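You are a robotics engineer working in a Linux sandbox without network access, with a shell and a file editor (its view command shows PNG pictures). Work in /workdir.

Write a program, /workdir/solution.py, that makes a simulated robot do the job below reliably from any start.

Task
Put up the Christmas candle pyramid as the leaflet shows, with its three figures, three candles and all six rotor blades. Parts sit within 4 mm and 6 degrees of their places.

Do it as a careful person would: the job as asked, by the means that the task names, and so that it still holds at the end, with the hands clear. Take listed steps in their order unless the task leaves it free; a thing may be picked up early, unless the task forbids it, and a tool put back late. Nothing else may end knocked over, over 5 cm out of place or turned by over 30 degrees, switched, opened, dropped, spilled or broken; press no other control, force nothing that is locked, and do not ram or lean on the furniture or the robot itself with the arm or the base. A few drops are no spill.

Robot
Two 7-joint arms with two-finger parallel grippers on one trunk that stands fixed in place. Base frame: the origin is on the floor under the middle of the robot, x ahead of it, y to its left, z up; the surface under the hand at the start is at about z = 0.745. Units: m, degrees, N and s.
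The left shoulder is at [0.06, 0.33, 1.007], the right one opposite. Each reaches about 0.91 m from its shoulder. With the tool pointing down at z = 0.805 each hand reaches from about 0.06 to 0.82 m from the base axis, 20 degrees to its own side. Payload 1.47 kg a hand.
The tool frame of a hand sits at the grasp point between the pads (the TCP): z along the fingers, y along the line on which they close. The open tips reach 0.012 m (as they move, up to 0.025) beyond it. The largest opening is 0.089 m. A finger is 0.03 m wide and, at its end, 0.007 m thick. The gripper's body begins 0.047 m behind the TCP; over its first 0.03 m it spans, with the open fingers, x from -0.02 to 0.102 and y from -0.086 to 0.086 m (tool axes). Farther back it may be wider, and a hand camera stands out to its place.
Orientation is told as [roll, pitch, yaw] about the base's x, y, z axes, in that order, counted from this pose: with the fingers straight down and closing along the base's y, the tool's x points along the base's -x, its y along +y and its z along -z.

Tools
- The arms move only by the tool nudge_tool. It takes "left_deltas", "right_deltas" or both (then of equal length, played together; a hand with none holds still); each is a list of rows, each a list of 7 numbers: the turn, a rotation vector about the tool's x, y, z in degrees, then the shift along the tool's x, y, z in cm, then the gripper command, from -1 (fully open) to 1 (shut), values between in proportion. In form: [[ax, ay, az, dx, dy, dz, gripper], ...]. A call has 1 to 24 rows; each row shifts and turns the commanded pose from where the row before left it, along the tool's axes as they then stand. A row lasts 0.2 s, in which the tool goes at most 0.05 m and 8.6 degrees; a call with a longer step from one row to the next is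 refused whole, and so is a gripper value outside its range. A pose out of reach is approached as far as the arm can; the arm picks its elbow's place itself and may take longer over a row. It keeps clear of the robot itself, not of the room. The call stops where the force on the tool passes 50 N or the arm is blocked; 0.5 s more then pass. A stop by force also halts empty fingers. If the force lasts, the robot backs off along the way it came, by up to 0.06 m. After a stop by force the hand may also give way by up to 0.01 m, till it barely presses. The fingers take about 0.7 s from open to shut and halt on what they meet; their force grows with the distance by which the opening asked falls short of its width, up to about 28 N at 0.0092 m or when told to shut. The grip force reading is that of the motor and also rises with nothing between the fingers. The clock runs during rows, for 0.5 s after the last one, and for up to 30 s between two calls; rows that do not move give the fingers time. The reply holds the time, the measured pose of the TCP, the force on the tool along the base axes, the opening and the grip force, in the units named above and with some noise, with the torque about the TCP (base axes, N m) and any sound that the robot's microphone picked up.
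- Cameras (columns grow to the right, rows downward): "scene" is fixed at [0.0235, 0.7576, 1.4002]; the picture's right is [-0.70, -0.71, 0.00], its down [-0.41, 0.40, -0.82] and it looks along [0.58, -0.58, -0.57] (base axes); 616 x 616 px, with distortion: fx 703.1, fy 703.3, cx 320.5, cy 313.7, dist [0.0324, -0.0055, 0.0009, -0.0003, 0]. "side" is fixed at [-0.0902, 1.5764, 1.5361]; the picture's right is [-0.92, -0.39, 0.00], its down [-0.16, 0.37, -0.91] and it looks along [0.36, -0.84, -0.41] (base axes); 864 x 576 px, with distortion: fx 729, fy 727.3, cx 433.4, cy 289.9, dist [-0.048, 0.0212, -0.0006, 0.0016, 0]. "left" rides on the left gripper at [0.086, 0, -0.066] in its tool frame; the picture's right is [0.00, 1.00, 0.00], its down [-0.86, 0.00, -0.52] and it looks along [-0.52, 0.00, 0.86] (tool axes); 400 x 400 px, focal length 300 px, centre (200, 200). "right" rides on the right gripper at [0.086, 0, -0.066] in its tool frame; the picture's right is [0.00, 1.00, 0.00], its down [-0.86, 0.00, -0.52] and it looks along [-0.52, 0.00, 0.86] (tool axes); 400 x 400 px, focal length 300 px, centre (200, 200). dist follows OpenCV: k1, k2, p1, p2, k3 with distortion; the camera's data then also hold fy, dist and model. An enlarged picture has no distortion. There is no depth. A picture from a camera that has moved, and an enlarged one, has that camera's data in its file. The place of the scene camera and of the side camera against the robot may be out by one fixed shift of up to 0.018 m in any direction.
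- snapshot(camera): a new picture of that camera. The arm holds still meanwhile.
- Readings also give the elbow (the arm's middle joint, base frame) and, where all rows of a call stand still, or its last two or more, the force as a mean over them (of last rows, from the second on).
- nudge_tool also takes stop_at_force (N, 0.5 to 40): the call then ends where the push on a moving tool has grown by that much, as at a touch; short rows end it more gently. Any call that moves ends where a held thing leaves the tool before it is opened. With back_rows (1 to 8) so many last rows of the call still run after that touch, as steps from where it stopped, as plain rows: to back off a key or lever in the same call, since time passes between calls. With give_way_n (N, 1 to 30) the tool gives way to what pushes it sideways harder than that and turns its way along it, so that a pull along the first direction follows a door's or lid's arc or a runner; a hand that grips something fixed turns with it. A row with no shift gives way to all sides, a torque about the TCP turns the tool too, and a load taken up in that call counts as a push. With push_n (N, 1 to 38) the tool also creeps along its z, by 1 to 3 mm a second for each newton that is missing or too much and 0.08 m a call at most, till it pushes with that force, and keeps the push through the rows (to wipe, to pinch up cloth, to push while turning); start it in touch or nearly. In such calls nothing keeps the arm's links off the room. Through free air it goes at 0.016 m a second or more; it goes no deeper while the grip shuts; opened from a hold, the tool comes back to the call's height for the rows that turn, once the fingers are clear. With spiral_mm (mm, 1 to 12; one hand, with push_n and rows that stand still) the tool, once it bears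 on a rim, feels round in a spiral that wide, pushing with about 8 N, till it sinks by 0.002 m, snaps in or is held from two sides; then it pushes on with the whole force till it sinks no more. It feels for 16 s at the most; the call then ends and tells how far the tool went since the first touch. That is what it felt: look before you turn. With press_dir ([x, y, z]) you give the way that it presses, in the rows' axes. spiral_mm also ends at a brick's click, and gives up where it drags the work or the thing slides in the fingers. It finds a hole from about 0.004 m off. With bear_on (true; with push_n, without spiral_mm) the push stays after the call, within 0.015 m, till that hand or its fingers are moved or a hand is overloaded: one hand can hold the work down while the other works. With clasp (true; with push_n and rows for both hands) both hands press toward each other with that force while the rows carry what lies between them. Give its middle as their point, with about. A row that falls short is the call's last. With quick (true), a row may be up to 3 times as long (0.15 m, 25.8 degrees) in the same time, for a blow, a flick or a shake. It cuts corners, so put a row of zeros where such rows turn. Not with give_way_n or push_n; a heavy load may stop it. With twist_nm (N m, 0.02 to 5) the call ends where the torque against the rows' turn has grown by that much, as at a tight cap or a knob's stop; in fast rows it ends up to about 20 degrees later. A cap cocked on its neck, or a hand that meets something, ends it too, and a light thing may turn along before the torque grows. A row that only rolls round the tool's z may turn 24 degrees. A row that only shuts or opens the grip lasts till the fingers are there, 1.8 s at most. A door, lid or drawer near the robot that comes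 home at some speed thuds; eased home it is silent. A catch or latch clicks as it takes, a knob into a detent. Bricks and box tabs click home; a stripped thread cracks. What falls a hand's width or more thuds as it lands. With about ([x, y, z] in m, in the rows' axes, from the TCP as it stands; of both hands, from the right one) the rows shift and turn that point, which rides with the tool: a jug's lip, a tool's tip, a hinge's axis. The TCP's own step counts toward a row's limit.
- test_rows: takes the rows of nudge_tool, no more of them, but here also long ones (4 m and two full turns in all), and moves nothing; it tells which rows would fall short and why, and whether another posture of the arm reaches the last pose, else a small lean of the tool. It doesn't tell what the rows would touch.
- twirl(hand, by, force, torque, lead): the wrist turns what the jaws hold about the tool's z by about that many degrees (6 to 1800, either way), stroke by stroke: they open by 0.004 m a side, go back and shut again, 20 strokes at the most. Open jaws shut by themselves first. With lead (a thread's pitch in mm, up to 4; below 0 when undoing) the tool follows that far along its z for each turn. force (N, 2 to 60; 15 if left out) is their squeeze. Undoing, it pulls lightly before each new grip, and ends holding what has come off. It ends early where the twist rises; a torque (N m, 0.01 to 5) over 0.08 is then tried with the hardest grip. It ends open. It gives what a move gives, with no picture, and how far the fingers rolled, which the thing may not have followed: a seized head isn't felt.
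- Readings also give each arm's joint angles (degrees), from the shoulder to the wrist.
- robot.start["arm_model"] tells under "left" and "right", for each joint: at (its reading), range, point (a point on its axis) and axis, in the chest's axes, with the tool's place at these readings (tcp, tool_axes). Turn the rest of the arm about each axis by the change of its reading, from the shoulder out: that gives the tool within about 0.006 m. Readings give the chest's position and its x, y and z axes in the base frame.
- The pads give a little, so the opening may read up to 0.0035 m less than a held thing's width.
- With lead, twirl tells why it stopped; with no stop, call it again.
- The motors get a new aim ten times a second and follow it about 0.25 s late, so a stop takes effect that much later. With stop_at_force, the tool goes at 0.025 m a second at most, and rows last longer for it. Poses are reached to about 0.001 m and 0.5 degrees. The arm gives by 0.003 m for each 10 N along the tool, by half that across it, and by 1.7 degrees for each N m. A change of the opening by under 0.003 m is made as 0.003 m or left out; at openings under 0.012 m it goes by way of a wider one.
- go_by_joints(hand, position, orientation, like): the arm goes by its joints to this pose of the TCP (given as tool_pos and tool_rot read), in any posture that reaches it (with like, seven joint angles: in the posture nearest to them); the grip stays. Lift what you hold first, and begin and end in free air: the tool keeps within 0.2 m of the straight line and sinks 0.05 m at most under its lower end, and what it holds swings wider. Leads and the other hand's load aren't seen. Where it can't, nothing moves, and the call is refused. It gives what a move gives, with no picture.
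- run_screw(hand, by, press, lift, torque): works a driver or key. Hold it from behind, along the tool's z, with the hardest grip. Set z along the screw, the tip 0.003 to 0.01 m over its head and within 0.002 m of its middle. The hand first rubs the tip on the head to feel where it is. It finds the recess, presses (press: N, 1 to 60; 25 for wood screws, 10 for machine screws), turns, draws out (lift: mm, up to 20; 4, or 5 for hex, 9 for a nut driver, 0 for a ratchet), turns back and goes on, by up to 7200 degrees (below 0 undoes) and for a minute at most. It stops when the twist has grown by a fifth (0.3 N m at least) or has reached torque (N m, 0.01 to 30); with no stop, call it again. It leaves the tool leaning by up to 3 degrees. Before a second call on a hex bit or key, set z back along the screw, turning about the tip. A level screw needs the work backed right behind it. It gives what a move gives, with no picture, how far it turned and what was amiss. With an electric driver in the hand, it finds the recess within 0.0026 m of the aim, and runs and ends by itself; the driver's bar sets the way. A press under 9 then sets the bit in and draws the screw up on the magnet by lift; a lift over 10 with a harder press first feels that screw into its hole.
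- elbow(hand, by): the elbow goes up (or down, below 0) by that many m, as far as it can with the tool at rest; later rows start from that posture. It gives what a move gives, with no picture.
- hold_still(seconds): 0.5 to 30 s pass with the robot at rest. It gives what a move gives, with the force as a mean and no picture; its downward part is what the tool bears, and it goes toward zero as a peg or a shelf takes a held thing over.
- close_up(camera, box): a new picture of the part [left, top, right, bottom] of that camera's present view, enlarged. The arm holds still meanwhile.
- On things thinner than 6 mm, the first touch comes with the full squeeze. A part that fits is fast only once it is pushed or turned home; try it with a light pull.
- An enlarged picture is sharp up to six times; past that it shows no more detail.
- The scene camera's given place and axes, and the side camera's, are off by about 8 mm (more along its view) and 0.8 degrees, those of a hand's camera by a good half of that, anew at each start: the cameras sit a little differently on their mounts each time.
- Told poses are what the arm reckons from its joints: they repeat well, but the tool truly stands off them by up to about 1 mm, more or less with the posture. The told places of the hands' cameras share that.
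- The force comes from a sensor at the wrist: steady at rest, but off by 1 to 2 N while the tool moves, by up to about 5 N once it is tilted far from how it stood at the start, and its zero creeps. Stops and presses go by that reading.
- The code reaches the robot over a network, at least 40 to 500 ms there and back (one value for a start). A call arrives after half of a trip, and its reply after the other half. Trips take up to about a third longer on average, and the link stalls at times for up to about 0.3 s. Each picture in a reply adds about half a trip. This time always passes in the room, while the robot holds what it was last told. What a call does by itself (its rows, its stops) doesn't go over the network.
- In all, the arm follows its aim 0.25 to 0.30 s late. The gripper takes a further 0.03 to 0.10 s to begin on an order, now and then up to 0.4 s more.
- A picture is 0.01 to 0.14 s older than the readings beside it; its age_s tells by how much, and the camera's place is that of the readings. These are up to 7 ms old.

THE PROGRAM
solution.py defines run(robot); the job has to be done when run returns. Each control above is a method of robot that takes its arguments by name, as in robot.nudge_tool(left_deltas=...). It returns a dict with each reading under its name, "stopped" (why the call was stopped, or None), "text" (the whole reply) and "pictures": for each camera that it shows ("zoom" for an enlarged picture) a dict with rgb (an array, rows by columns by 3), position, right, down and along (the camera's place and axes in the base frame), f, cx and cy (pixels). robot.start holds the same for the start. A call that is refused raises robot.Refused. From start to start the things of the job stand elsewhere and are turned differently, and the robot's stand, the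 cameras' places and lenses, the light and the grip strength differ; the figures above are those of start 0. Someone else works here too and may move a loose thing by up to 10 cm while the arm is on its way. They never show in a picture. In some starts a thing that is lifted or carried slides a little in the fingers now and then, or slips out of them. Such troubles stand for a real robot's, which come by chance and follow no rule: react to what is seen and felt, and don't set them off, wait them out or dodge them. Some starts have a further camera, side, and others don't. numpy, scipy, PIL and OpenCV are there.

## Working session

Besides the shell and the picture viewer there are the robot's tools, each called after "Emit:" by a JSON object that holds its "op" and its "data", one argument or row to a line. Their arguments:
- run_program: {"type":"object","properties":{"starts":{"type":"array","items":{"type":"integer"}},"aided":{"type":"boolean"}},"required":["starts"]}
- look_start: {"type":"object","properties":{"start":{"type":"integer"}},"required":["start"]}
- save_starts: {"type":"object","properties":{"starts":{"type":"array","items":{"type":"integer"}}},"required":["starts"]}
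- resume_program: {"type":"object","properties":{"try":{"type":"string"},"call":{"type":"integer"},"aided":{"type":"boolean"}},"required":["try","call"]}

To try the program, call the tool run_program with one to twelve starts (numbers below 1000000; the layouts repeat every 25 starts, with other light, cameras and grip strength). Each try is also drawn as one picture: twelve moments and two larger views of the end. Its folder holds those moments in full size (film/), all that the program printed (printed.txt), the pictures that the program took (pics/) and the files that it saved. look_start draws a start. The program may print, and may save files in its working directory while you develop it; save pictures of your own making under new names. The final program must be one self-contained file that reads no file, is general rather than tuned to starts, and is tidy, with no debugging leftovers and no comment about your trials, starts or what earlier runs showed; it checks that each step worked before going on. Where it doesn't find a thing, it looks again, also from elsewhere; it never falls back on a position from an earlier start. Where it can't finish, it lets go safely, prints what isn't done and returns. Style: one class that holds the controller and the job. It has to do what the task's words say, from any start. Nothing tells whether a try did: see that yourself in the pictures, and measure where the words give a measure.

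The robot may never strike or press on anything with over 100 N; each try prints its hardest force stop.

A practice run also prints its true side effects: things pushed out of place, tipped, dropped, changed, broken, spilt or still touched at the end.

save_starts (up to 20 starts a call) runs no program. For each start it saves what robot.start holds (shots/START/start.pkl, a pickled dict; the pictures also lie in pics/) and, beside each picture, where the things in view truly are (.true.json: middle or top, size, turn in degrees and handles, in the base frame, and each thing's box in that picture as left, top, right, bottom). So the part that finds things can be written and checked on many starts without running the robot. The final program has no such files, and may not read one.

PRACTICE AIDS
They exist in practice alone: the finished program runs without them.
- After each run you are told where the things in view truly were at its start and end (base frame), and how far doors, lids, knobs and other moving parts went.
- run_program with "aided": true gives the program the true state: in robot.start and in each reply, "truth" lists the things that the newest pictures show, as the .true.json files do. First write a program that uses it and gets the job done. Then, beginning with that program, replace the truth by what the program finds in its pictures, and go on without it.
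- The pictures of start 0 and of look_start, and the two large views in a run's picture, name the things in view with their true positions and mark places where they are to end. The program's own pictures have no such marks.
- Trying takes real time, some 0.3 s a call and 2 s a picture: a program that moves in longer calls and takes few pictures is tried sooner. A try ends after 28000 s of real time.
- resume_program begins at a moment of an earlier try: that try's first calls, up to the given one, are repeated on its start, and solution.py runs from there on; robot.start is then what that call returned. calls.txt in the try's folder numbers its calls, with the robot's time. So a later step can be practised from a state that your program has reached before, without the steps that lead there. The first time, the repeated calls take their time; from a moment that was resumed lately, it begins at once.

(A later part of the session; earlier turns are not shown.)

```bash
cd /workdir && sed -n 420,820p src/e_job.py
```

```text
        self.prepare(views)
        self.recognise(FIXTURES, views, region(spot, 0.35))
        for thing in in_racks(self.missing(), views, self.obstacles()):
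            self.enter(thing, views)
        self.recognise(KIT, views, region(spot, 0.25))
        tops = [apply(thing.pose, thing.shape.skin)[:, 2].max() - TABLE for thing in self.all_of(*SEATS)
                if norm((thing.pose[:3, 3] - spot)[:2]) < 0.2]
        self.recognise(KIT, views, region(spot, 0.2, max(tops + [0.035]), fallen=True))

    def search(self):
        """Looks for what is missing: round the last clue if there is one, else everywhere."""
        if self.clues:
            self.search_round(self.clues.pop())
        else:
            self.take_stock()
            for plinth in self.all_of("plinth") if self.missing() and self.vain_searches else ():
                self.search_round(plinth.pose[:3, 3] + self.luck.uniform(-0.05, 0.05, 3))
            self.vain_searches += bool(self.missing())
            self.phantoms = self.phantoms if self.vain_searches % 2 else []
        if not self.missing():
            self.clues, self.phantoms, self.vain_searches = [], [], 0

    def find_plinth(self):
        """Looks where the plinth stands now; what is on it has gone along."""
        plinth = self.all_of("plinth")[0]
        family, middle = self.family(plinth), plinth.pose[:3, 3]
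        views = self.prepare(self.survey([(middle, 0.42, 15, side) for side in (35, -35)]), *family)
        found = detect("plinth", views, region(middle, 0.15), self.obstacles(*family), 1, self.luck) if views else []
        guesses = [plinth.pose] + [min(thing.pose @ np.array(around(0, 0, 3)),
                                       key=lambda pose: norm(twist(plinth.pose, pose))) for thing in found]
        self.locate(plinth, views, PLAY["plinth"], [part for part in family if part.kind in RODS], guesses)

    def outlook(self, hand, base, points, seen, unlike, pitches=(0,)):
        """A tool pose near base that shows the points well, and from another side than the pose unlike does."""
        middle, across = points.mean(0), unit(base[:3, 1] * [1, 1, 0])
        changes = np.array(list(product((-0.035, 0, 0.035), (-0.045, -0.022, 0, 0.022, 0.045), (0, 0.03), pitches)))
        poses = np.array([shift(*(middle + a * np.cross(across, UP) + b * across + c * UP))
                          @ screw(np.r_[0, 0, 0, np.radians(pitch) * across]) @ shift(*-middle) @ base
                          for a, b, c, pitch in changes])
        joints, strain = solve(self.arms[hand], poses)
        good = np.flatnonzero(np.isfinite(strain))
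        good = good[self.room(hand, joints[good]) > 8 * MM] if len(good) else good
        if not len(good):
            raise Setback("there is no place to look from")
        mine = [(FINGER, pose) for pose in finger_poses(self.gap(hand))]
        mine += [(load.shape, load.in_hand) for load in [self.held[hand]] if load]
        others = [other for other in self.surroundings(*seen) if other[0].radius < 0.1]
        other_sight, worth = unit(self.camera(hand, unlike).pose[:3, 3] - middle), []
        for pose, change in zip(poses[good], changes[good]):
            camera = self.camera(hand, pose)
            sight = unit(camera.pose[:3, 3] - middle)
            shown = np.all(np.abs(project(camera, points) - [200, 175]) < [185, 160], 1)
            shown &= ~hidden(points, camera.pose[:3, 3], others + [(shape, pose @ place) for shape, place in mine])
            worth.append(shown.mean() + min(angle_between(sight, other_sight), 18) / 30 + min(sight[2], 0.7)
                         - 4 * norm(change[:3]) - 0.004 * abs(change[3]))
        return poses[good[np.argmax(worth)]]

    def shows(self, views, thing, least):
        """Whether the views should show at least that many points of a thing's edges."""
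        others = self.surroundings(thing)
        return sum(len(visible_edges(view, thing.shape, thing.pose, others, 200)[0]) for view in views) >= least

    def misfit(self, thing, pose):
        """How far above its seat, or above the table or tray under it, a pose would leave a thing."""
        if thing.parent:
            holder = thing.parent
            return pose[2, 3] - thing.seat[2, 3] - holder.pose[2, 3] + self.misfit(holder, holder.pose)
        points = apply(pose, thing.shape.skin)
        foot = points[np.argmin(points[:, 2])]
        return foot[2] - self.floor(foot[None])[0]

    def locate(self, thing, views, spread, members=(), guesses=None, least=SEEN):
        """Fits a thing, with these of its parts, to the views; tells the share of its edges that they confirm."""
        sights = [(view, member.shape, inverse(thing.pose) @ member.pose)
                  for member in (thing, *members) for view in views]
        others = self.surroundings(*(self.family(thing) if guesses else [thing]))
        pose, support = max((fit(sights, guess, spread, others=others) for guess in guesses or [thing.pose]),
                            key=lambda result: result[1] - norm(twist(thing.pose, result[0])) / 50)
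        # Pictures are least sure of depth: a thing that seems to hover or sink a little is set on what bears it.
        off = self.misfit(thing, pose)
        if 0.8 * MM < abs(off) < 7 * MM and not (thing.kind == "blade" and tilt(pose) < 15):
            borne = shift(0, 0, np.sign(off) * 0.5 * MM - off) @ pose
            level = fit(sights, borne, (2, 2, 0.02, *spread[3:]), others=others)
            pose, support = level if level[1] > (0.8 if abs(off) < 3.2 * MM else 1) * support else (pose, support)
        if support > least:
            self.relocate(thing, pose)
        return support

    def rotor_at_rest(self, hub):
        """How the hub should sit: with its shaft, it leans toward the side that has more blades."""
        weight = sum((child.seat[:3, 0] for child in self.children(hub)), np.zeros(3))
        weight /= max(norm(weight), 1)
        foot = (self.all_of("plinth")[0].pose @ hub.parent.parent.seat @ hub.parent.seat @ hub.seat)[:3, 3]
        lean = screw(np.r_[3 * MM * weight, 0.1 * np.cross(UP, weight)])
        return shift(*foot) @ turn("z", heading(hub.pose[:3, 0])) @ lean

    def locate_holder(self, holder, views):
        """Finds what takes the parts in wide views; the turntable and the hub may have spun, and the hub tipped."""
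        members = [child for child in self.children(holder) if child.kind in (*FIGURES, "blade")]
        poses = [holder.pose] + ([self.rotor_at_rest(holder)] if holder.kind == "hub" else [])
        least = 0.7 * SEEN if holder.kind == "plinth" else SEEN
        for reach in (60, 180) if holder.kind in ("turntable", "hub") else (0,):
            guesses = [spun(self.all_of("plinth")[0].pose[:3, 3], angle) @ pose
                       for pose, angle in product(poses, range(-reach, reach + 1, 20))]
            if self.locate(holder, views, PLAY[holder.kind], members, guesses, least) > least:
                return True
        return False

    def check_grip(self, view):
        """Refines how the held part sits in the fingers; False if it seems to have slid."""
        load, view.load = self.held[view.side], []
        sights, pivot = [(view, load.shape, np.eye(4))], view.tool @ PADS
        pose, support = fit(sights, view.tool @ load.gripped, (0.5, 0.4, 0.5, 1.5, 1, 1.5), pivot)
        _, elsewhere = fit(sights, view.tool @ load.gripped, (5, 0.5, 5, 2, 12, 2), pivot)
        load.in_hand, view.load = inverse(view.tool) @ pose, [(load.shape, pose)]
        return support > max(SEEN, elsewhere - 0.1)

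    def side_views(self, hand, points):
        """A view across this hand's fingers from the other hand's camera, set right by the fingers in it; or none."""
        other, tool, target = HANDS[hand == "left"], self.tool(hand), points.mean(0)
        screens = hand_bodies(tool, self.gap(hand))
        small = [item for item in self.surroundings() if item[0].radius < 0.1]

        def drawback(pose):
            eye = self.camera(other, pose).pose[:3, 3]
            across = min(abs(unit(eye - target) @ tool[:3, 1]), 0.7)
            return hidden(points, eye, screens + small).mean() + 2 * norm(eye - target) - 2.5 * across

        self.set_jaws(other, NARROW)
        poses = [pose for distance, side in product((0.3, 0.38), (-35, 35))
                 for pose in self.viewpoints(other, target, distance, 25, side)]
        if not self.go_to(other, sorted(poses, key=drawback)):
            return []
        view = self.picture(other, np.vstack([points, apply(screens[0][1], FINGER_POINTS)]))
        self.park(other)
        view.hand, view.load = view.hand + screens, [(self.held[hand].shape, self.load_pose(hand))]
        error, support = fit([(view, *finger) for finger in screens[:2]], np.eye(4), (2, 2, 2, 0.1, 0.1, 0.1))
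        view.pose = inverse(error) @ view.pose
        return [view] if support > 0.7 * SEEN else []

    def measure_grip(self, views):
        """Finds anew how the held part sits in the fingers; the hand's own view alone is unsure of depth."""
        load, tool = self.held[views[0].side], views[0].tool
        for view in views:
            view.load = []
        sights, pivot = [(view, load.shape, np.eye(4)) for view in views], tool @ PADS
        reach = 4 if len(views) > 1 else 1.2
        before = tool @ load.gripped

        def worth(result):
            moved = norm(apply(result[0] @ inverse(before), pivot[:3, 3]) - pivot[:3, 3])
            return result[1] - norm(twist(before, result[0])) / 3 - moved / (60 * MM)

        def fitted(axis, angles, spread):
            return [fit(sights, pivot @ turn(axis, angle) @ inverse(pivot) @ before, spread, pivot) for angle in angles]

        results = fitted("y", (0, -14, 14, -30, 30), (reach, 0.5, reach, 1.5, 7, 1.5))
        if load.kind in FIGURES:
            # Held by a narrow rim, a figure can also roll toward either pad.
            results += fitted("x", (-18, -9, 9, 18), (reach, 1.5, reach, 4, 7, 3))
        pose, support = max(results, key=worth)
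        if support > 0.85 * SEEN:
            load.gripped = load.in_hand = inverse(tool) @ pose
        for view in views:
            view.load = [(load.shape, tool @ load.in_hand)]

    # ------------------------------------------------------------ planning

    def hand_costs(self, hand, thing, tools, opening, rise, leeway=0.0):
        """The cost of having the hand at each tool pose, and of its way in and up; infinite where it can't be."""
        obstacles, arm, balls = self.obstacles(thing), self.arms[hand], whole_hand(opening)
        joints, costs = solve(arm, tools)
        gaps = clearance(link_balls(arm, joints), obstacles) - 8 * MM
        for poses, far in ((tools, False), (tools @ shift(0, 0, -0.02), False), (tools @ BACK_OFF, True),
                           (shift(0, 0, rise / 2) @ tools, False), (shift(0, 0, rise) @ tools, True)):
            live = np.isfinite(costs) & (gaps > MM)
            if live.any():
                gaps[live] = np.minimum(gaps[live], clearance(carried(poses[live], balls), obstacles, 12 * MM) + leeway)
                if far:
                    costs[live] = np.maximum(costs[live], solve(arm, poses[live], joints[live])[1])
        return costs + squeeze(gaps)

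    def chart(self, thing, pose, rise, extra=0.0, is_seat=False):
        """The tool poses for a thing at a pose, by grip and spin, with a first guess of their cost for each hand."""
        grips, obstacles = GRIPS[thing.kind], self.obstacles(thing)
        tools = levelled(thing.kind, pose) @ spins(thing.kind) @ np.array([grip.pose for grip in grips])[:, None]
        sketches = {width: hand_sketch(width + 2 * thing.slack) for width in {grip.width for grip in grips}}
        sketches = np.array([sketches[grip.width] for grip in grips])
        gaps = np.where(tools[..., 2, 2] < -0.2, 1.0, 0.0)
        for part in np.split(sketches, [12], 1):
            live = np.nonzero(gaps > MM)
            gaps[live] = np.minimum(gaps[live], clearance(carried(tools[live], part[live[0]]), obstacles, 12 * MM))
        costs, live = np.array([squeeze(gaps)] * 2), gaps > MM
        if live.any():
            _, some, index = np.unique(np.round(tools[live][:, :3, :2].reshape(-1, 6), 2), True, True, axis=0)
            for hand, mine in zip(HANDS, costs):
                mine[live] += solve(self.arms[hand], tools[live][some])[1][index.ravel()] + 0.15 * self.parked[hand]
        # After failures, chance leads to other ways of doing it.
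        whims = self.luck.random((2, 1, len(tools[0]))) + self.luck.random((len(grips), 1))
        whims *= 0.5 * min(thing.failures, 3)
        return Record(pose=pose, rise=rise, tools=tools, costs=costs + whims + extra + 0.15, extras=whims + extra,
                      is_seat=is_seat, checked=np.zeros((2, len(grips)), bool))

    def seat_costs(self, kind):
        """The holder, its open places and their cost: far ones go first, and the rotor stays in balance."""
        holder, seats = self.free_seats(kind)
        places = np.array([(holder.pose @ seat)[:3, 3] for seat in seats])
        if kind == "blade":
            weight = sum(child.seat[:3, 0] for child in self.children(holder))
            return holder, seats, np.array([0.6 * norm(weight + seat[:3, 0]) for seat in seats])
        return holder, seats, (kind in FIGURES) * 15 * (norm(places[:, :2]).max() - norm(places[:, :2]))

    def stopovers(self, thing, attitude):
        """Free places between and on the trays where a thing can be laid down in this attitude."""
        trays, others = self.all_of("frame tray", "blade tray"), self.obstacles(thing)
        first, second = (apply(holder.pose, np.linspace([-0.1, 0, 0], [0.1, 0, 0], 9)) for holder in trays)
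        spots = np.vstack([first + share * (second - first) for share in np.linspace(-0.15, 1.15, 33)])
        spots[:, 2] = self.floor(spots)
        disc = np.array([polar((thing.shape.radius + 5 * MM) * np.sqrt(i / 150), 137.5 * i) for i in range(151)])
        discs = np.array([dots(spot + disc + 3 * MM * UP) for spot in spots])
        spots = spots[clearance(discs, others, table=False) > 2 * MM]
        room = clearance(dots(spots + 0.05 * UP)[:, None], self.obstacles(thing, *trays), 0.15, table=False)
        chosen = []
        for spot in spots[np.argsort(-room)]:
            if len(chosen) < 4 and all(norm(spot - other) > 0.1 for other in chosen):
                chosen.append(spot)
        resting = shift(*-attitude[:3, :3] @ thing.shape.middle - attitude[:3, 3]) @ attitude
        resting[2, 3] -= lowest(thing.shape, resting) + TABLE
        return [shift(*spot) @ turn("z", angle) @ resting for spot, angle in product(chosen, range(0, 360, 45))]

    def examine(self, thing, chart, side, grip):
        """Replaces the first guess of a chart's costs, for one hand and one grip, by the real ones."""
        hand, live = HANDS[side], np.isfinite(chart.costs[side, grip])
        opening = GRIPS[thing.kind][grip].width + 2 * thing.slack
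        costs = self.hand_costs(hand, thing, chart.tools[grip, live], opening, chart.rise)
        chart.costs[side, grip, live] = costs + chart.extras[side, grip, live] + 0.15 * self.parked[hand]
        chart.checked[side, grip] = True

    def seat_charts(self, thing):
        """Charts of the open seats; only exact grips will do there."""
        holder, seats, extras = self.seat_costs(thing.kind)
        inexact = np.where([grip.exact for grip in GRIPS[thing.kind]], 0, np.inf)[:, None]
        return [self.chart(thing, holder.pose @ seat, SEATS[thing.kind].free + 0.02, extra + inexact, True)
                for seat, extra in zip(seats, extras)]

    def stop_charts(self, thing, *attitudes):
        poses = [pose for attitude in attitudes for pose in self.stopovers(thing, attitude)]
        return [self.chart(thing, pose, LIFT, 1.5) for pose in poses]

    def cheapest_way(self, thing, start, ends, stops=(), limit=np.inf):
        """The best grip from the start to one of the ends, or to a stop from which another grip gets there; or None."""
        grips, charts, first_stop = GRIPS[thing.kind], [start, *ends, *stops], len(ends) + 1
        own = np.array([grip.cost for grip in grips])
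        best = np.array([chart.costs.min(-1) for chart in charts])
        for _ in range(500 if ends else 0):
            finishes = best[1:first_stop] + own
            onward = best[first_stop:] + finishes.min(0)
            totals = best[0] + np.vstack([best[:1] + np.inf, finishes,
                                          best[first_stop:] + own + onward.min((1, 2), keepdims=True)])
            if totals.min() >= limit:
                break
            target, side, grip = np.unravel_index(np.argmin(totals), totals.shape)
            needs = [(0, side, grip), (target, side, grip)]
            if target >= first_stop:
                second = np.unravel_index(np.argmin(onward[target - first_stop]), best[0].shape)
                needs += [(target, *second), (1 + np.argmin(finishes[:, second[0], second[1]]), *second)]
            unchecked = next((need for need in needs if not charts[need[0]].checked[need[1:]]), None)
            if unchecked is None:
                tool = start.tools[grip, np.argmin(start.costs[side, grip])]
                stop = None if charts[target].is_seat else charts[target].pose
                return Record(cost=totals.min(), hand=HANDS[side], thing=thing, width=grips[grip].width,
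                              grip=inverse(thing.pose) @ tool, stop=stop)
            self.examine(thing, charts[unchecked[0]], *unchecked[1:])
            best[unchecked] = charts[unchecked[0]].costs[unchecked[1:]].min()
        return None

    def plan_from(self, thing, start):
        """The way to a seat, by a stop-over if need be; failing that, to any place where the thing lies better."""
        flipped = thing.kind == "blade" and tilt(thing.pose) > 100
        ends = self.stop_charts(thing, *ON_TIP) if flipped else self.seat_charts(thing)
        plan = self.cheapest_way(thing, start, ends)
        if plan and plan.cost < 7 + 5 * thing.moves:
            return plan
        stops = self.stop_charts(thing, ON_BACK if flipped else LYING.get(thing.kind, np.eye(4)))
        plan = self.cheapest_way(thing, start, ends, stops) or plan
        stops = [stop for stop in stops if thing.moves < 3 and norm((stop.pose - thing.pose)[:3, 3]) > 0.02]
        stops.sort(key=lambda stop: -np.isfinite(stop.costs).sum())
        for handiest in (stops[:4], stops[:12], stops):
            plan = plan or self.cheapest_way(thing, start, handiest)
        return plan

    def plan(self, thing):
        """How to take a thing, with the jaws less wide open if there is no other way; or None."""
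        for thing.slack in (SLACK, SLACK / 2):
            start = self.chart(thing, thing.pose, LIFT)
            plan = np.isfinite(start.costs).any() and self.plan_from(thing, start)
            if plan:
                return plan
        return None

    def best_spin(self, hub, blade):
        """The turn of the rotor that brings an open slot best within reach for a blade, by a stop-over if need be."""
        rest, start = hub.pose, self.chart(blade, blade.pose, LIFT)
        best, least = 0, np.inf
        for attitudes in ((), (LYING["blade"],)):
            stops = self.stop_charts(blade, *attitudes)
            for angle in sorted(range(-150, 181, 30), key=abs):
                effort = (100 if stops else 1.2) * bool(angle) + abs(angle) / (1 if stops else 100)
                if least > effort + 2:
                    self.relocate(hub, spun(rest[:3, 3], angle) @ rest)
                    plan = self.cheapest_way(blade, start, self.seat_charts(blade), stops, least - effort)
                    best, least = (angle, plan.cost + effort) if plan else (best, least)
            self.relocate(hub, rest)
            if np.isfinite(least) or tilt(blade.pose) > 100 or not np.isfinite(start.costs).any():
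                break
        return best

    def plan_spin(self, hub, angle):
        """How to take the hub by its knob so that the hand can turn it by this angle; or None."""
        rest, change, grips = hub.pose, spun(hub.pose[:3, 3], angle), GRIPS["hub"]
        chart, opening, plans = self.chart(hub, rest, 0), grips[0].width + 2 * hub.slack, []
        for hand, guesses in zip(HANDS, chart.costs + np.array([grip.cost for grip in grips])[:, None]):
            order = np.argsort(guesses, None)[:min(300, np.isfinite(guesses).sum())]
            if not len(order):
                continue
            tools, arm = chart.tools.reshape(-1, 4, 4)[order], self.arms[hand]
            costs = guesses.ravel()[order] + self.hand_costs(hand, hub, tools, opening, 0)
            costs += solve(arm, change @ tools, solve(arm, tools)[0])[1]
            self.relocate(hub, change @ rest)
            costs += self.hand_costs(hand, hub, change @ tools, opening, 0)
            self.relocate(hub, rest)
            plans += [Record(cost=cost, hand=hand, thing=hub, width=grips[0].width, grip=inverse(rest) @ tool)
                      for cost, tool in zip(costs, tools) if np.isfinite(cost)]
        return min(plans, key=lambda plan: plan.cost, default=None)

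    def plan_shove(self, thing):
        """How to push a thing with the shut fingers to where more grips suit it; or None."""
        points, obstacles = apply(thing.pose, thinned(thing.shape.skin, 3 * MM)), self.obstacles(thing)
        wedged, plans = clearance(dots(points + MM * UP), obstacles, 0), []
        for way in [polar(1, angle) for angle in range(0, 360, 20)] if wedged > -2.5 * MM else ():
            sweep = np.linspace(0.005, 0.04, 8)[:, None, None] * way + points + MM * UP
            length = 0.005 * np.sum(np.cumprod([clearance(dots(row), obstacles) > wedged - MM for row in sweep]))
            spots = self.luck.choice(points, 250) - self.luck.uniform(0.004, 0.025, (250, 1)) * way
            tools = np.array([shift(*spot) @ leaning(self.luck.uniform(-180, 180), self.luck.uniform(0, 55))
                              @ shift(16 * MM, 0, -TIP) for spot in spots])
            tools = tools[clearance(carried(shift(*0.008 * way) @ tools, whole_hand(NARROW)), [thing], table=False) < 0]
            if length < 0.015 or not len(tools):
                continue
            grips = np.isfinite(self.chart(thing, shift(*length * way) @ thing.pose, LIFT).costs).sum()
            push = (length + 0.005) * way
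            off_centre = norm(np.cross(tools[:, :3, 3] - points.mean(0), way))
            for hand in HANDS:
                costs = self.hand_costs(hand, None, tools, NARROW, 0) + 30 * off_centre
                for share in (0.5, 1):
                    live = np.isfinite(costs)
                    costs[live] += self.hand_costs(hand, thing, shift(*share * push) @ tools[live], NARROW, 0) / 2
                plans.append(Record(cost=costs.min() - np.log(1 + grips) - 40 * length + self.luck.random(), hand=hand,
                                    tool=tools[np.argmin(costs)], push=push))
        return min((plan for plan in plans if np.isfinite(plan.cost)), key=lambda plan: plan.cost, default=None)

    def best_hold(self, hand, poses, extras, rise):
        """The tool pose for the handiest of these poses of the held part, or None; a tight fit will do by now."""
        load, tool = self.held[hand], self.tool(hand)
        tools = np.array([pose @ spins(load.kind) @ inverse(load.in_hand) for pose in poses])
        for leeway in (0, 1.8 * MM):
            costs = self.hand_costs(hand, load, tools.reshape(-1, 4, 4), load.width + 2 * load.slack, rise, leeway)
            costs = costs.reshape(len(poses), -1) + np.array(extras)[:, None]
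            costs += 0.1 * np.array([norm(twist(tool, row)) for row in tools])
            if np.isfinite(costs).any():
                return tools[np.unravel_index(np.argmin(costs), costs.shape)]
        return None

    def is_covered(self, thing):
        """Whether another loose thing lies on it."""
        points = apply(thing.pose, thinned(thing.shape.skin, 3 * MM))
        loose = [other for other in self.obstacles(thing) if other.kind in SEATS and not other.parent]
        above = np.vstack([points + rise * MM * UP for rise in (5, 12, 20)])
        return clearance(dots(above), loose, table=False) < -0.5 * MM

    # ------------------------------------------------------------ taking and placing

    def inspect(self, plan):
        """Finds a thing's exact pose from two views on the way to the planned grip; False if it is not there."""
        hand, thing, before = plan.hand, plan.thing, plan.thing.pose
        base, points = before @ plan.grip @ BACK_OFF, apply(before, thinned(thing.shape.skin, thing.shape.radius / 3))
        self.clear_for(hand)
        self.set_jaws(hand, plan.width + 2 * thing.slack)
        self.move(hand, self.outlook(hand, shift(0, 0, 0.03) @ base, points, [thing], base, (0, -20, 20)))
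        views = [self.picture(hand)]
        if self.locate(thing, views, (2.5, 2.5, 2, 4, 4, 4)) < SEEN:
            return False
        self.move(hand, self.outlook(hand, base, points, [thing], self.tool(hand)))
        views.append(self.picture(hand, apply(thing.pose, thing.shape.skin)))
        if self.locate(thing, views, (2, 2, 2, 3, 3, 3)) < SEEN or norm((thing.pose - before)[:3, 3]) > 0.03:
            return False
        if thing.kind == "blade" and tilt(thing.pose) > 15 and self.turned_over(thing, views):
            raise Setback("the blade lies the other way up")
        return True

    def turned_over(self, blade, views):
        """Whether close views show a blade's peg on its other side; if so, notes that."""
```

```bash
cd /workdir && sed -n 820,1220p src/e_job.py
```

```text
        """Whether close views show a blade's peg on its other side; if so, notes that."""
        sights, others = [(view, blade.shape, np.eye(4)) for view in views], self.surroundings(blade)
        (_, support), (pose, other_support) = (fit(sights, guess, (1.5, 1.5, 1.5, 2, 2, 2), others=others)
                                               for guess in (blade.pose, blade.pose @ TWINS["blade"]))
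        if other_support > support + 0.015:
            blade.pose = pose
        return blade.pose is pose

    def grasp(self, plan):
        """Closes the fingers on a thing as planned; tells the force that the hand read while it was empty."""
        hand, thing = plan.hand, plan.thing
        goal = thing.pose @ plan.grip
        if clearance(carried(goal, whole_hand(plan.width + 2 * thing.slack)), self.obstacles(thing)) < -0.5 * MM:
            raise Setback(f"the {thing.kind} lies otherwise than it seemed")
        self.move(hand, goal @ shift(0, 0, -0.035))
        near, idle = self.glide(hand, goal @ shift(0, 0, -0.01), 5 * MM, touch=5), self.force(hand)
        if near:
            self.glide(hand, goal, 2 * MM, touch=4)
        if norm((self.tool(hand) - goal)[:3, 3]) > 2.5 * MM:
            self.glide(hand, goal @ BACK_OFF)
            raise Setback(f"the fingers met something on their way to the {thing.kind}")
        self.set_jaws(hand, 0)
        if not -4.5 * MM < self.gap(hand) - plan.width < 2.5 * MM:
            self.let_go(hand, thing, max(plan.width, self.gap(hand)))
            raise Setback(f"the fingers did not close on the {thing.kind}")
        return idle

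    def let_go(self, hand, thing, width):
        self.set_jaws(hand, width + 2 * thing.slack)
        self.glide(hand, self.aim[hand] @ BACK_OFF, 5 * MM, touch=5)

    def spin(self, plan, angle):
        """Turns the rotor by the hub's knob."""
        hand, hub = plan.hand, plan.thing
        if not self.inspect(plan):
            raise Setback("the hub can't be made out")
        self.grasp(plan)
        start, in_hand = self.aim[hand], inverse(self.tool(hand)) @ hub.pose
        for part in np.linspace(0, angle, 1 + abs(angle) // 15)[1:]:
            if not self.glide(hand, spun(hub.pose[:3, 3], part) @ start, touch=8):
                break
        self.relocate(hub, self.tool(hand) @ in_hand)
        self.let_go(hand, hub, plan.width)

    def shove(self, thing):
        """Pushes a thing that no grip suits a little way off, if the fingers can get at it."""
        plan = self.plan_shove(thing)
        if plan:
            self.clear_for(plan.hand)
            self.set_jaws(plan.hand, NARROW)
            self.move(plan.hand, plan.tool @ BACK_OFF)
            if self.glide(plan.hand, plan.tool, 3 * MM, touch=3):
                self.slide(plan.hand, plan.push, 3 * MM, touch=3)
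                self.slide(plan.hand, -3 * MM * unit(plan.push))
            self.glide(plan.hand, self.aim[plan.hand] @ BACK_OFF, 5 * MM, touch=5)
            self.lose(thing)

    def press_home(self, plan):
        """Pushes a gripped thing that is stuck part way down into its place."""
        hand, thing, place = plan.hand, plan.thing, self.seat_under(plan.thing)
        thing.presses += 1
        self.slide(hand, -(place.off[2, 3] + 4 * MM) * thing.pose[:3, 2], MM, touch=8)
        self.let_go(hand, thing, plan.width)
        self.verify(hand, thing, place.holder, place.seat)

    def take(self, plan):
        """Looks closely at a thing, grips it and lifts it."""
        hand, thing = plan.hand, plan.thing
        if not self.inspect(plan):
            self.lose(thing)
            raise Setback(f"the {thing.kind} is not where it was")
        if self.note_if_seated(thing):
            return
        idle = self.grasp(plan)
        if self.seat_under(thing) and (thing.presses < 2 or thing.kind == "blade"):
            self.press_home(plan)
            return
        thing.gripped = inverse(self.tool(hand)) @ thing.pose
        thing.gripped[1, 3] -= apply(thing.gripped @ plan.grip, PADS[:3, 3])[1]
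        thing.in_hand, thing.width, thing.stop, thing.origin = thing.gripped, plan.width, plan.stop, thing.pose
        thing.tries, self.held[hand] = 0, thing
        self.lift(hand, idle)

    def lift(self, hand, idle):
        """Lifts the gripped part; if it binds, so that the tray hangs on it, works it loose or sets it back."""
        load, start = self.held[hand], self.aim[hand]
        most = 1.1 + 0.1 * min(load.failures, 3) + 0.7 * (load.kind == "turntable")
        for rise in (5 * MM, 5 * MM, LIFT - 10 * MM):
            lifted = self.slide(hand, rise * UP, 3 * MM, touch=15)
            for _ in range(5 if lifted and tilt(load.pose) < 30 else 0):
                if (idle - self.force(hand)) @ UP > most:
                    self.wriggle(hand)
            if not lifted or (idle - self.force(hand)) @ UP > most:
                self.glide(hand, start @ shift(0, 0, MM), 2 * MM, touch=4)
                self.release(hand)
                raise Setback(f"the {load.kind} is caught")

    def wriggle(self, hand):
        """Twists the held part to and fro about its own axis, as far as there is room for the hand."""
        load = self.held[hand]
        pose, step = self.aim[hand] @ load.in_hand, 2 if load.kind in KEYED else 10
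        for steps in (1, 2, 1, 0, -1, -2, -1, 0):
            tool = pose @ turn("z", steps * step) @ inverse(load.in_hand)
            if not steps or clearance(carried(tool, whole_hand(load.width)), self.obstacles()) > 0:
                self.glide(hand, tool, touch=8)

    def release(self, hand):
        load = self.held[hand]
        load.pose, self.held[hand] = self.load_pose(hand), None
        self.let_go(hand, load, load.width)

    def resting_places(self, load, attitude):
        """Sets of poses in which to leave a held part, from the best to the last resort."""
        yield [load.origin if load.stop is None else load.stop]
        for rise, way in product((0, 0.012, 0.025), (LYING.get(load.kind, np.eye(4)), attitude)):
            yield [shift(0, 0, rise) @ pose for pose in self.stopovers(load, way)]

    def put_down(self, hand):
        """Sets the held part on its stop-over, or else where it came from or on any free place."""
        load = self.held[hand]
        for poses in filter(None, self.resting_places(load, self.load_pose(hand))):
            choice = self.best_hold(hand, poses, np.zeros(len(poses)), LIFT)
            if choice is not None and self.reach(hand, shift(0, 0, LIFT) @ choice):
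                if self.slide(hand, (0.008 - LIFT) * UP, 4 * MM, touch=4):
                    self.slide(hand, -0.011 * UP, MM, touch=3)
                missed_its_hole = poses[0] is load.origin and (self.tool(hand) - choice)[2, 3] > 4 * MM
                if not missed_its_hole:
                    break
                self.glide(hand, shift(0, 0, LIFT) @ choice, 4 * MM)
        else:
            raise Setback(f"there is no place for the {load.kind}")
        self.release(hand)
        load.moves += 1
        if load.kind == "blade" and abs(load.pose[2, 0]) > 0.6:
            self.lose(load)

    def insert(self, hand, goal):
        """Feels the held part into its seat, where goal is its pose; False if it found no way in."""
        load, axis, across = self.held[hand], goal[:3, 2], self.tool(hand)[:3, 1]
        depth, spacing = SEATS[load.kind].depth, (1.1 if load.kind == "blade" else 2.0) * MM
        # The camera is less sure along its line of sight than across it, so most tries lie that way.
        ways = spacing * np.array([unit(np.cross(across, axis)), unit(across - (across @ axis) * axis)])
        spots = sorted(product(range(-4, 5), range(-2, 3)), key=lambda spot: spot[0] ** 2 + 3 * spot[1] ** 2)

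        def offset():
            return (self.load_pose(hand) - goal)[:3, 3]

        rim = depth
        for spot in spots[:5 + 4 * load.tries]:
            self.slide(hand, (rim + 2.5 * MM - offset() @ axis) * axis, 2 * MM, touch=4)
            miss = offset() - (offset() @ axis) * axis - spot @ ways
            if norm(miss) > 0.3 * MM:
                self.slide(hand, -0.85 * miss)
            self.slide(hand, -(offset() @ axis + 5 * MM) * axis, MM, touch=3.5)
            if offset() @ axis < rim - depth / 2:
                self.slide(hand, -(max(offset() @ axis, 0) + 5 * MM) * axis, MM, touch=7)
                return True
            rim = np.clip(offset() @ axis, rim, depth + 2 * MM)
        self.slide(hand, (SEATS[load.kind].free + 0.015 - offset() @ axis) * axis, 3 * MM)
        return False

    def choose_seat(self, hand):
        """The pose on its holder for the held part; None if the grip allows none."""
        load = self.held[hand]
        holder, seats, extras = self.seat_costs(load.kind)
        tool = self.best_hold(hand, [holder.pose @ seat for seat in seats], extras, SEATS[load.kind].free + 0.02)
        return None if tool is None else inverse(holder.pose) @ tool @ load.in_hand

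    def place(self, hand, seat):
        """Brings the held part to its place, looking on the way, sets it in and checks it."""
        load = self.held[hand]
        holder, free = self.all_of(SEATS[load.kind].holder)[0], SEATS[load.kind].free
        pegs = self.all_of("pillar") if load.kind == "yoke" else []

        def hover(height):
            return holder.pose @ seat @ shift(0, 0, free + height) @ inverse(load.in_hand)

        def mouth(radius):
            ring = around(66, 10, 3) if pegs else around(radius, free / MM, 8)
            return (holder.pose @ seat @ np.array(ring))[:, :3, 3]

        def outline():
            return apply(self.load_pose(hand), thinned(load.shape.skin, load.shape.radius / 4))

        self.move(hand, self.outlook(hand, hover(0.035), mouth(8), [holder, *pegs], hover(0.01), (0, -25, 25)))
        views = [self.picture(hand)]
        if not self.locate_holder(holder, views):
            self.find_plinth()
            if load.tries and holder.parent:
                self.check_assembly()
            raise Setback(f"the {holder.kind} is not where it was")
        grip_view = self.picture(hand, outline(), 30)
        if not self.check_grip(grip_view) or load.tries:
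            views += self.side_views(hand, np.vstack([outline(), mouth(12)]))
            self.measure_grip([grip_view, *views[1:]])
        seat = self.choose_seat(hand)
        if seat is None:
            raise Setback(f"the {load.kind} can't be set in with this grip")
        self.move(hand, self.outlook(hand, hover(0.012), mouth(8), [holder, *pegs], self.tool(hand)))
        views.append(self.picture(hand, mouth(30)))
        if self.locate(holder, views, PLAY[holder.kind], pegs) < SEEN:
            self.find_plinth()
            raise Setback(f"the {holder.kind} can't be made out")
        self.move(hand, hover(0.007))
        views.append(self.picture(hand, np.vstack([mouth(15), outline()])))
        self.check_grip(views[-1])
        self.locate(holder, views, np.multiply(PLAY[holder.kind], 0.5), pegs)
        self.glide(hand, hover(0.004), 2 * MM, touch=4)
        if not self.insert(hand, holder.pose @ seat):
            raise Setback(f"the {load.kind} did not go in")
        self.release(hand)
        self.verify(hand, load, holder, seat)

    def verify(self, hand, thing, holder, seat):
        """Checks that a thing has stayed in its place."""
        thing.pose = holder.pose @ seat
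        shown = [thing, holder] if thing.kind == "blade" else [thing]
        view = self.picture(hand, np.vstack([apply(part.pose, part.shape.skin) for part in shown]))
        if thing.kind == "blade":
            thing.parent, thing.seat, thing.pose = holder, seat, thing.pose @ DROOP
            if not (self.locate_holder(holder, [view]) and self.is_home(thing, [view])):
                self.check_rotor()
        elif not self.is_home(thing, [view]):
            self.look_again(thing)

    def is_home(self, thing, views, slack=0.0):
        """Whether the views show a thing that was set in its place all the way in."""
        pose, support = fit([(view, thing.shape, np.eye(4)) for view in views], thing.pose, (0.7, 0.7, 2.5, 3, 3, 3),
                            thing.pose, self.surroundings(thing))
        before, thing.pose, thing.parent = (thing.pose, thing.parent), pose, None
        if support > SEEN and self.note_if_seated(thing, slack):
            return True
        thing.pose, thing.parent = before
        return False

    def look_again(self, thing):
        """Measures a thing anew from two sides."""
        middle = apply(thing.pose, thing.shape.middle)
        views = self.survey([(middle, 0.16 + thing.shape.radius, 20, side) for side in (35, -35)])
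        if thing.parent and thing.parent.kind in ("turntable", "hub"):
            self.locate_holder(thing.parent, views)
        if self.locate(thing, views, (2.5, 2.5, 2.5, 5, 5, 5)) < SEEN:
            self.lose(thing)
            self.shaken = True
            raise Setback(f"the {thing.kind} is not where it should be")
        if not self.children(thing):
            thing.parent = None
            self.note_if_seated(thing)

    # ------------------------------------------------------------ the job

    def get_ready(self):
        """Raises the hands and checks their cameras."""
        for hand in HANDS:
            self.slide(hand, max(0, 1.08 - self.tool(hand)[2, 3]) * UP, 0.04)
        for hand, outward in (("right", -1), ("left", 1)):
            self.clear_for(hand)
            results = []
            for side in (10, 25, -5, 40):
                if not results or results[-1][1] < 0.68:
                    self.go_to(hand, [shift(0.58, outward * 0.2, 1.05) @ leaning(-outward * side, 48)])
                    results.append(self.calibrate(hand))
            self.mount_error[hand] = max(results, key=lambda result: result[1])[0]

    def deliver(self, hand):
        """Sets the held part in if it is due and the grip allows it, else puts it down."""
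        load = self.busy_with = self.held[hand]
        seat = self.choose_seat(hand) if load.stop is None and load.tries < 3 and load.kind in self.due() else None
        try:
            if seat is None:
                load.failures += load.stop is None
                self.put_down(hand)
            else:
                self.place(hand, seat)
        finally:
            load.tries += 1

    def line_up(self, blade):
        """Turns the rotor if that makes a blade easier to set in; tells whether it did."""
        hub = self.all_of("hub")[0]
        angle = int(np.clip(self.best_spin(hub, blade), -90, 90)) if blade.spins < 4 else 0
        plan = angle and self.plan_spin(hub, angle)
        if plan:
            blade.spins += 1
            self.spin(plan, angle)
        return bool(plan)

    def fetch(self, loose):
        """Takes one of the parts that are due: awkward ones first, while there is a choice of places."""
        loose.sort(key=lambda thing: (self.is_covered(thing), thing.failures // 2, -round(tilt(thing.pose) / 20)))
        for thing in loose:
            self.busy_with = thing
            if thing.kind == "blade" and not self.seat_under(thing) and self.line_up(thing):
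                return
            plan = self.plan(thing)
            if plan:
                self.take(plan)
                return
        thing = self.busy_with = loose[0]
        self.look_again(thing)
        if not thing.parent and not self.plan(thing):
            self.shove(thing)
        raise Setback(f"no grip suited the {thing.kind} as it lay")

    def check_rotor(self):
        """Looks over the rotor, and closely at any blade that seems amiss."""
        hub = self.all_of("hub")[0]
        views = self.survey([(hub.pose[:3, 3], 0.33, 20, side) for side in (35, -35)])
        if not self.locate_holder(hub, views):
            self.look_again(hub)
        for blade in self.children(hub):
            known = blade.pose
            if self.is_home(blade, views, 2.5 * MM):
                blade.pose = known
            else:
                self.look_again(blade)

    def check_assembly(self):
        """Looks over all that has been put up, and closely at any part that should show but doesn't."""
        plinth = self.all_of("plinth")[0]
        views = self.survey([(plinth.pose[:3, 3] + 0.05 * UP, 0.36, 35, side) for side in (40, -40)])
        self.locate(plinth, views, PLAY["plinth"])
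        for holder in self.all_of("turntable"):
            if holder.parent:
                self.locate_holder(holder, views)
        for part in self.family(plinth)[1:]:
            if part.kind == "hub":
                self.check_rotor()
            elif part.kind != "blade" and self.shows(views, part, 120):
                sights = [(view, part.shape, np.eye(4)) for view in views]
                if fit(sights, part.pose, (1.5, 1.5, 1.5, 2, 2, 2), others=self.surroundings(part))[1] < 0.7 * SEEN:
                    self.look_again(part)

    def advance(self):
        """Takes the next step of the job."""
        holding, self.busy_with = [hand for hand in HANDS if self.held[hand]], None
        loose = [thing for thing in self.all_of(*self.due()) if not thing.parent]
        can_go_on = loose and not self.clues and not set(self.missing()) & set(FIXTURES)
        if holding:
            self.deliver(holding[0])
        elif self.missing() and not (can_go_on and self.vain_searches >= 2):
            self.search()
        elif loose and self.shaken and self.children(self.all_of("plinth")[0]):
            self.shaken = False
            self.check_assembly()
        elif loose:
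            self.fetch(loose)
        else:
            self.final_checks += 1
            if self.final_checks <= 2:
                self.check_assembly()
            self.finished = not self.due()

    def recover(self):
        """After a setback: counts it against the thing in hand, and lifts the hands out of tight spots."""
        if self.busy_with:
            self.busy_with.failures += 1
        for hand in HANDS:
            if self.room(hand, self.joints(hand)[None])[0] < 5 * MM:
                self.slide(hand, 0.02 * UP, 4 * MM, touch=5)

    def build(self):
        setbacks = 0
        for _ in range(250):
            if self.finished or setbacks >= 40 or self.vain_searches >= 5:
                break
            try:
                self.advance()
            except (Setback, self.robot.Refused) as setback:
                print(f"Setback: {setback}.")
                setbacks += 1
                with suppress(Setback):
                    self.recover()

    def leave(self):
        """Lets go of whatever is still held, and takes the hands clear."""
        for hand in HANDS:
            with suppress(Setback):
                if self.held[hand]:
                    self.put_down(hand)
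            with suppress(Setback):
                if self.held[hand]:
                    self.slide(hand, (TABLE - self.tool(hand)[2, 3]) * UP, 4 * MM, touch=3)
                    self.release(hand)
        for hand in HANDS:
            with suppress(Setback):
                self.park(hand)

    def run(self):
        try:
            with suppress(Setback):
                self.get_ready()
            self.build()
        finally:
            self.leave()
            undone = [f"{self.to_do(kind)} x {kind}" for kinds in ORDER for kind in kinds if self.to_do(kind)]
            print("Not done: " + ", ".join(undone) if undone else "The pyramid is up.")


def run(robot):
    PyramidBuilder(robot).run()
```

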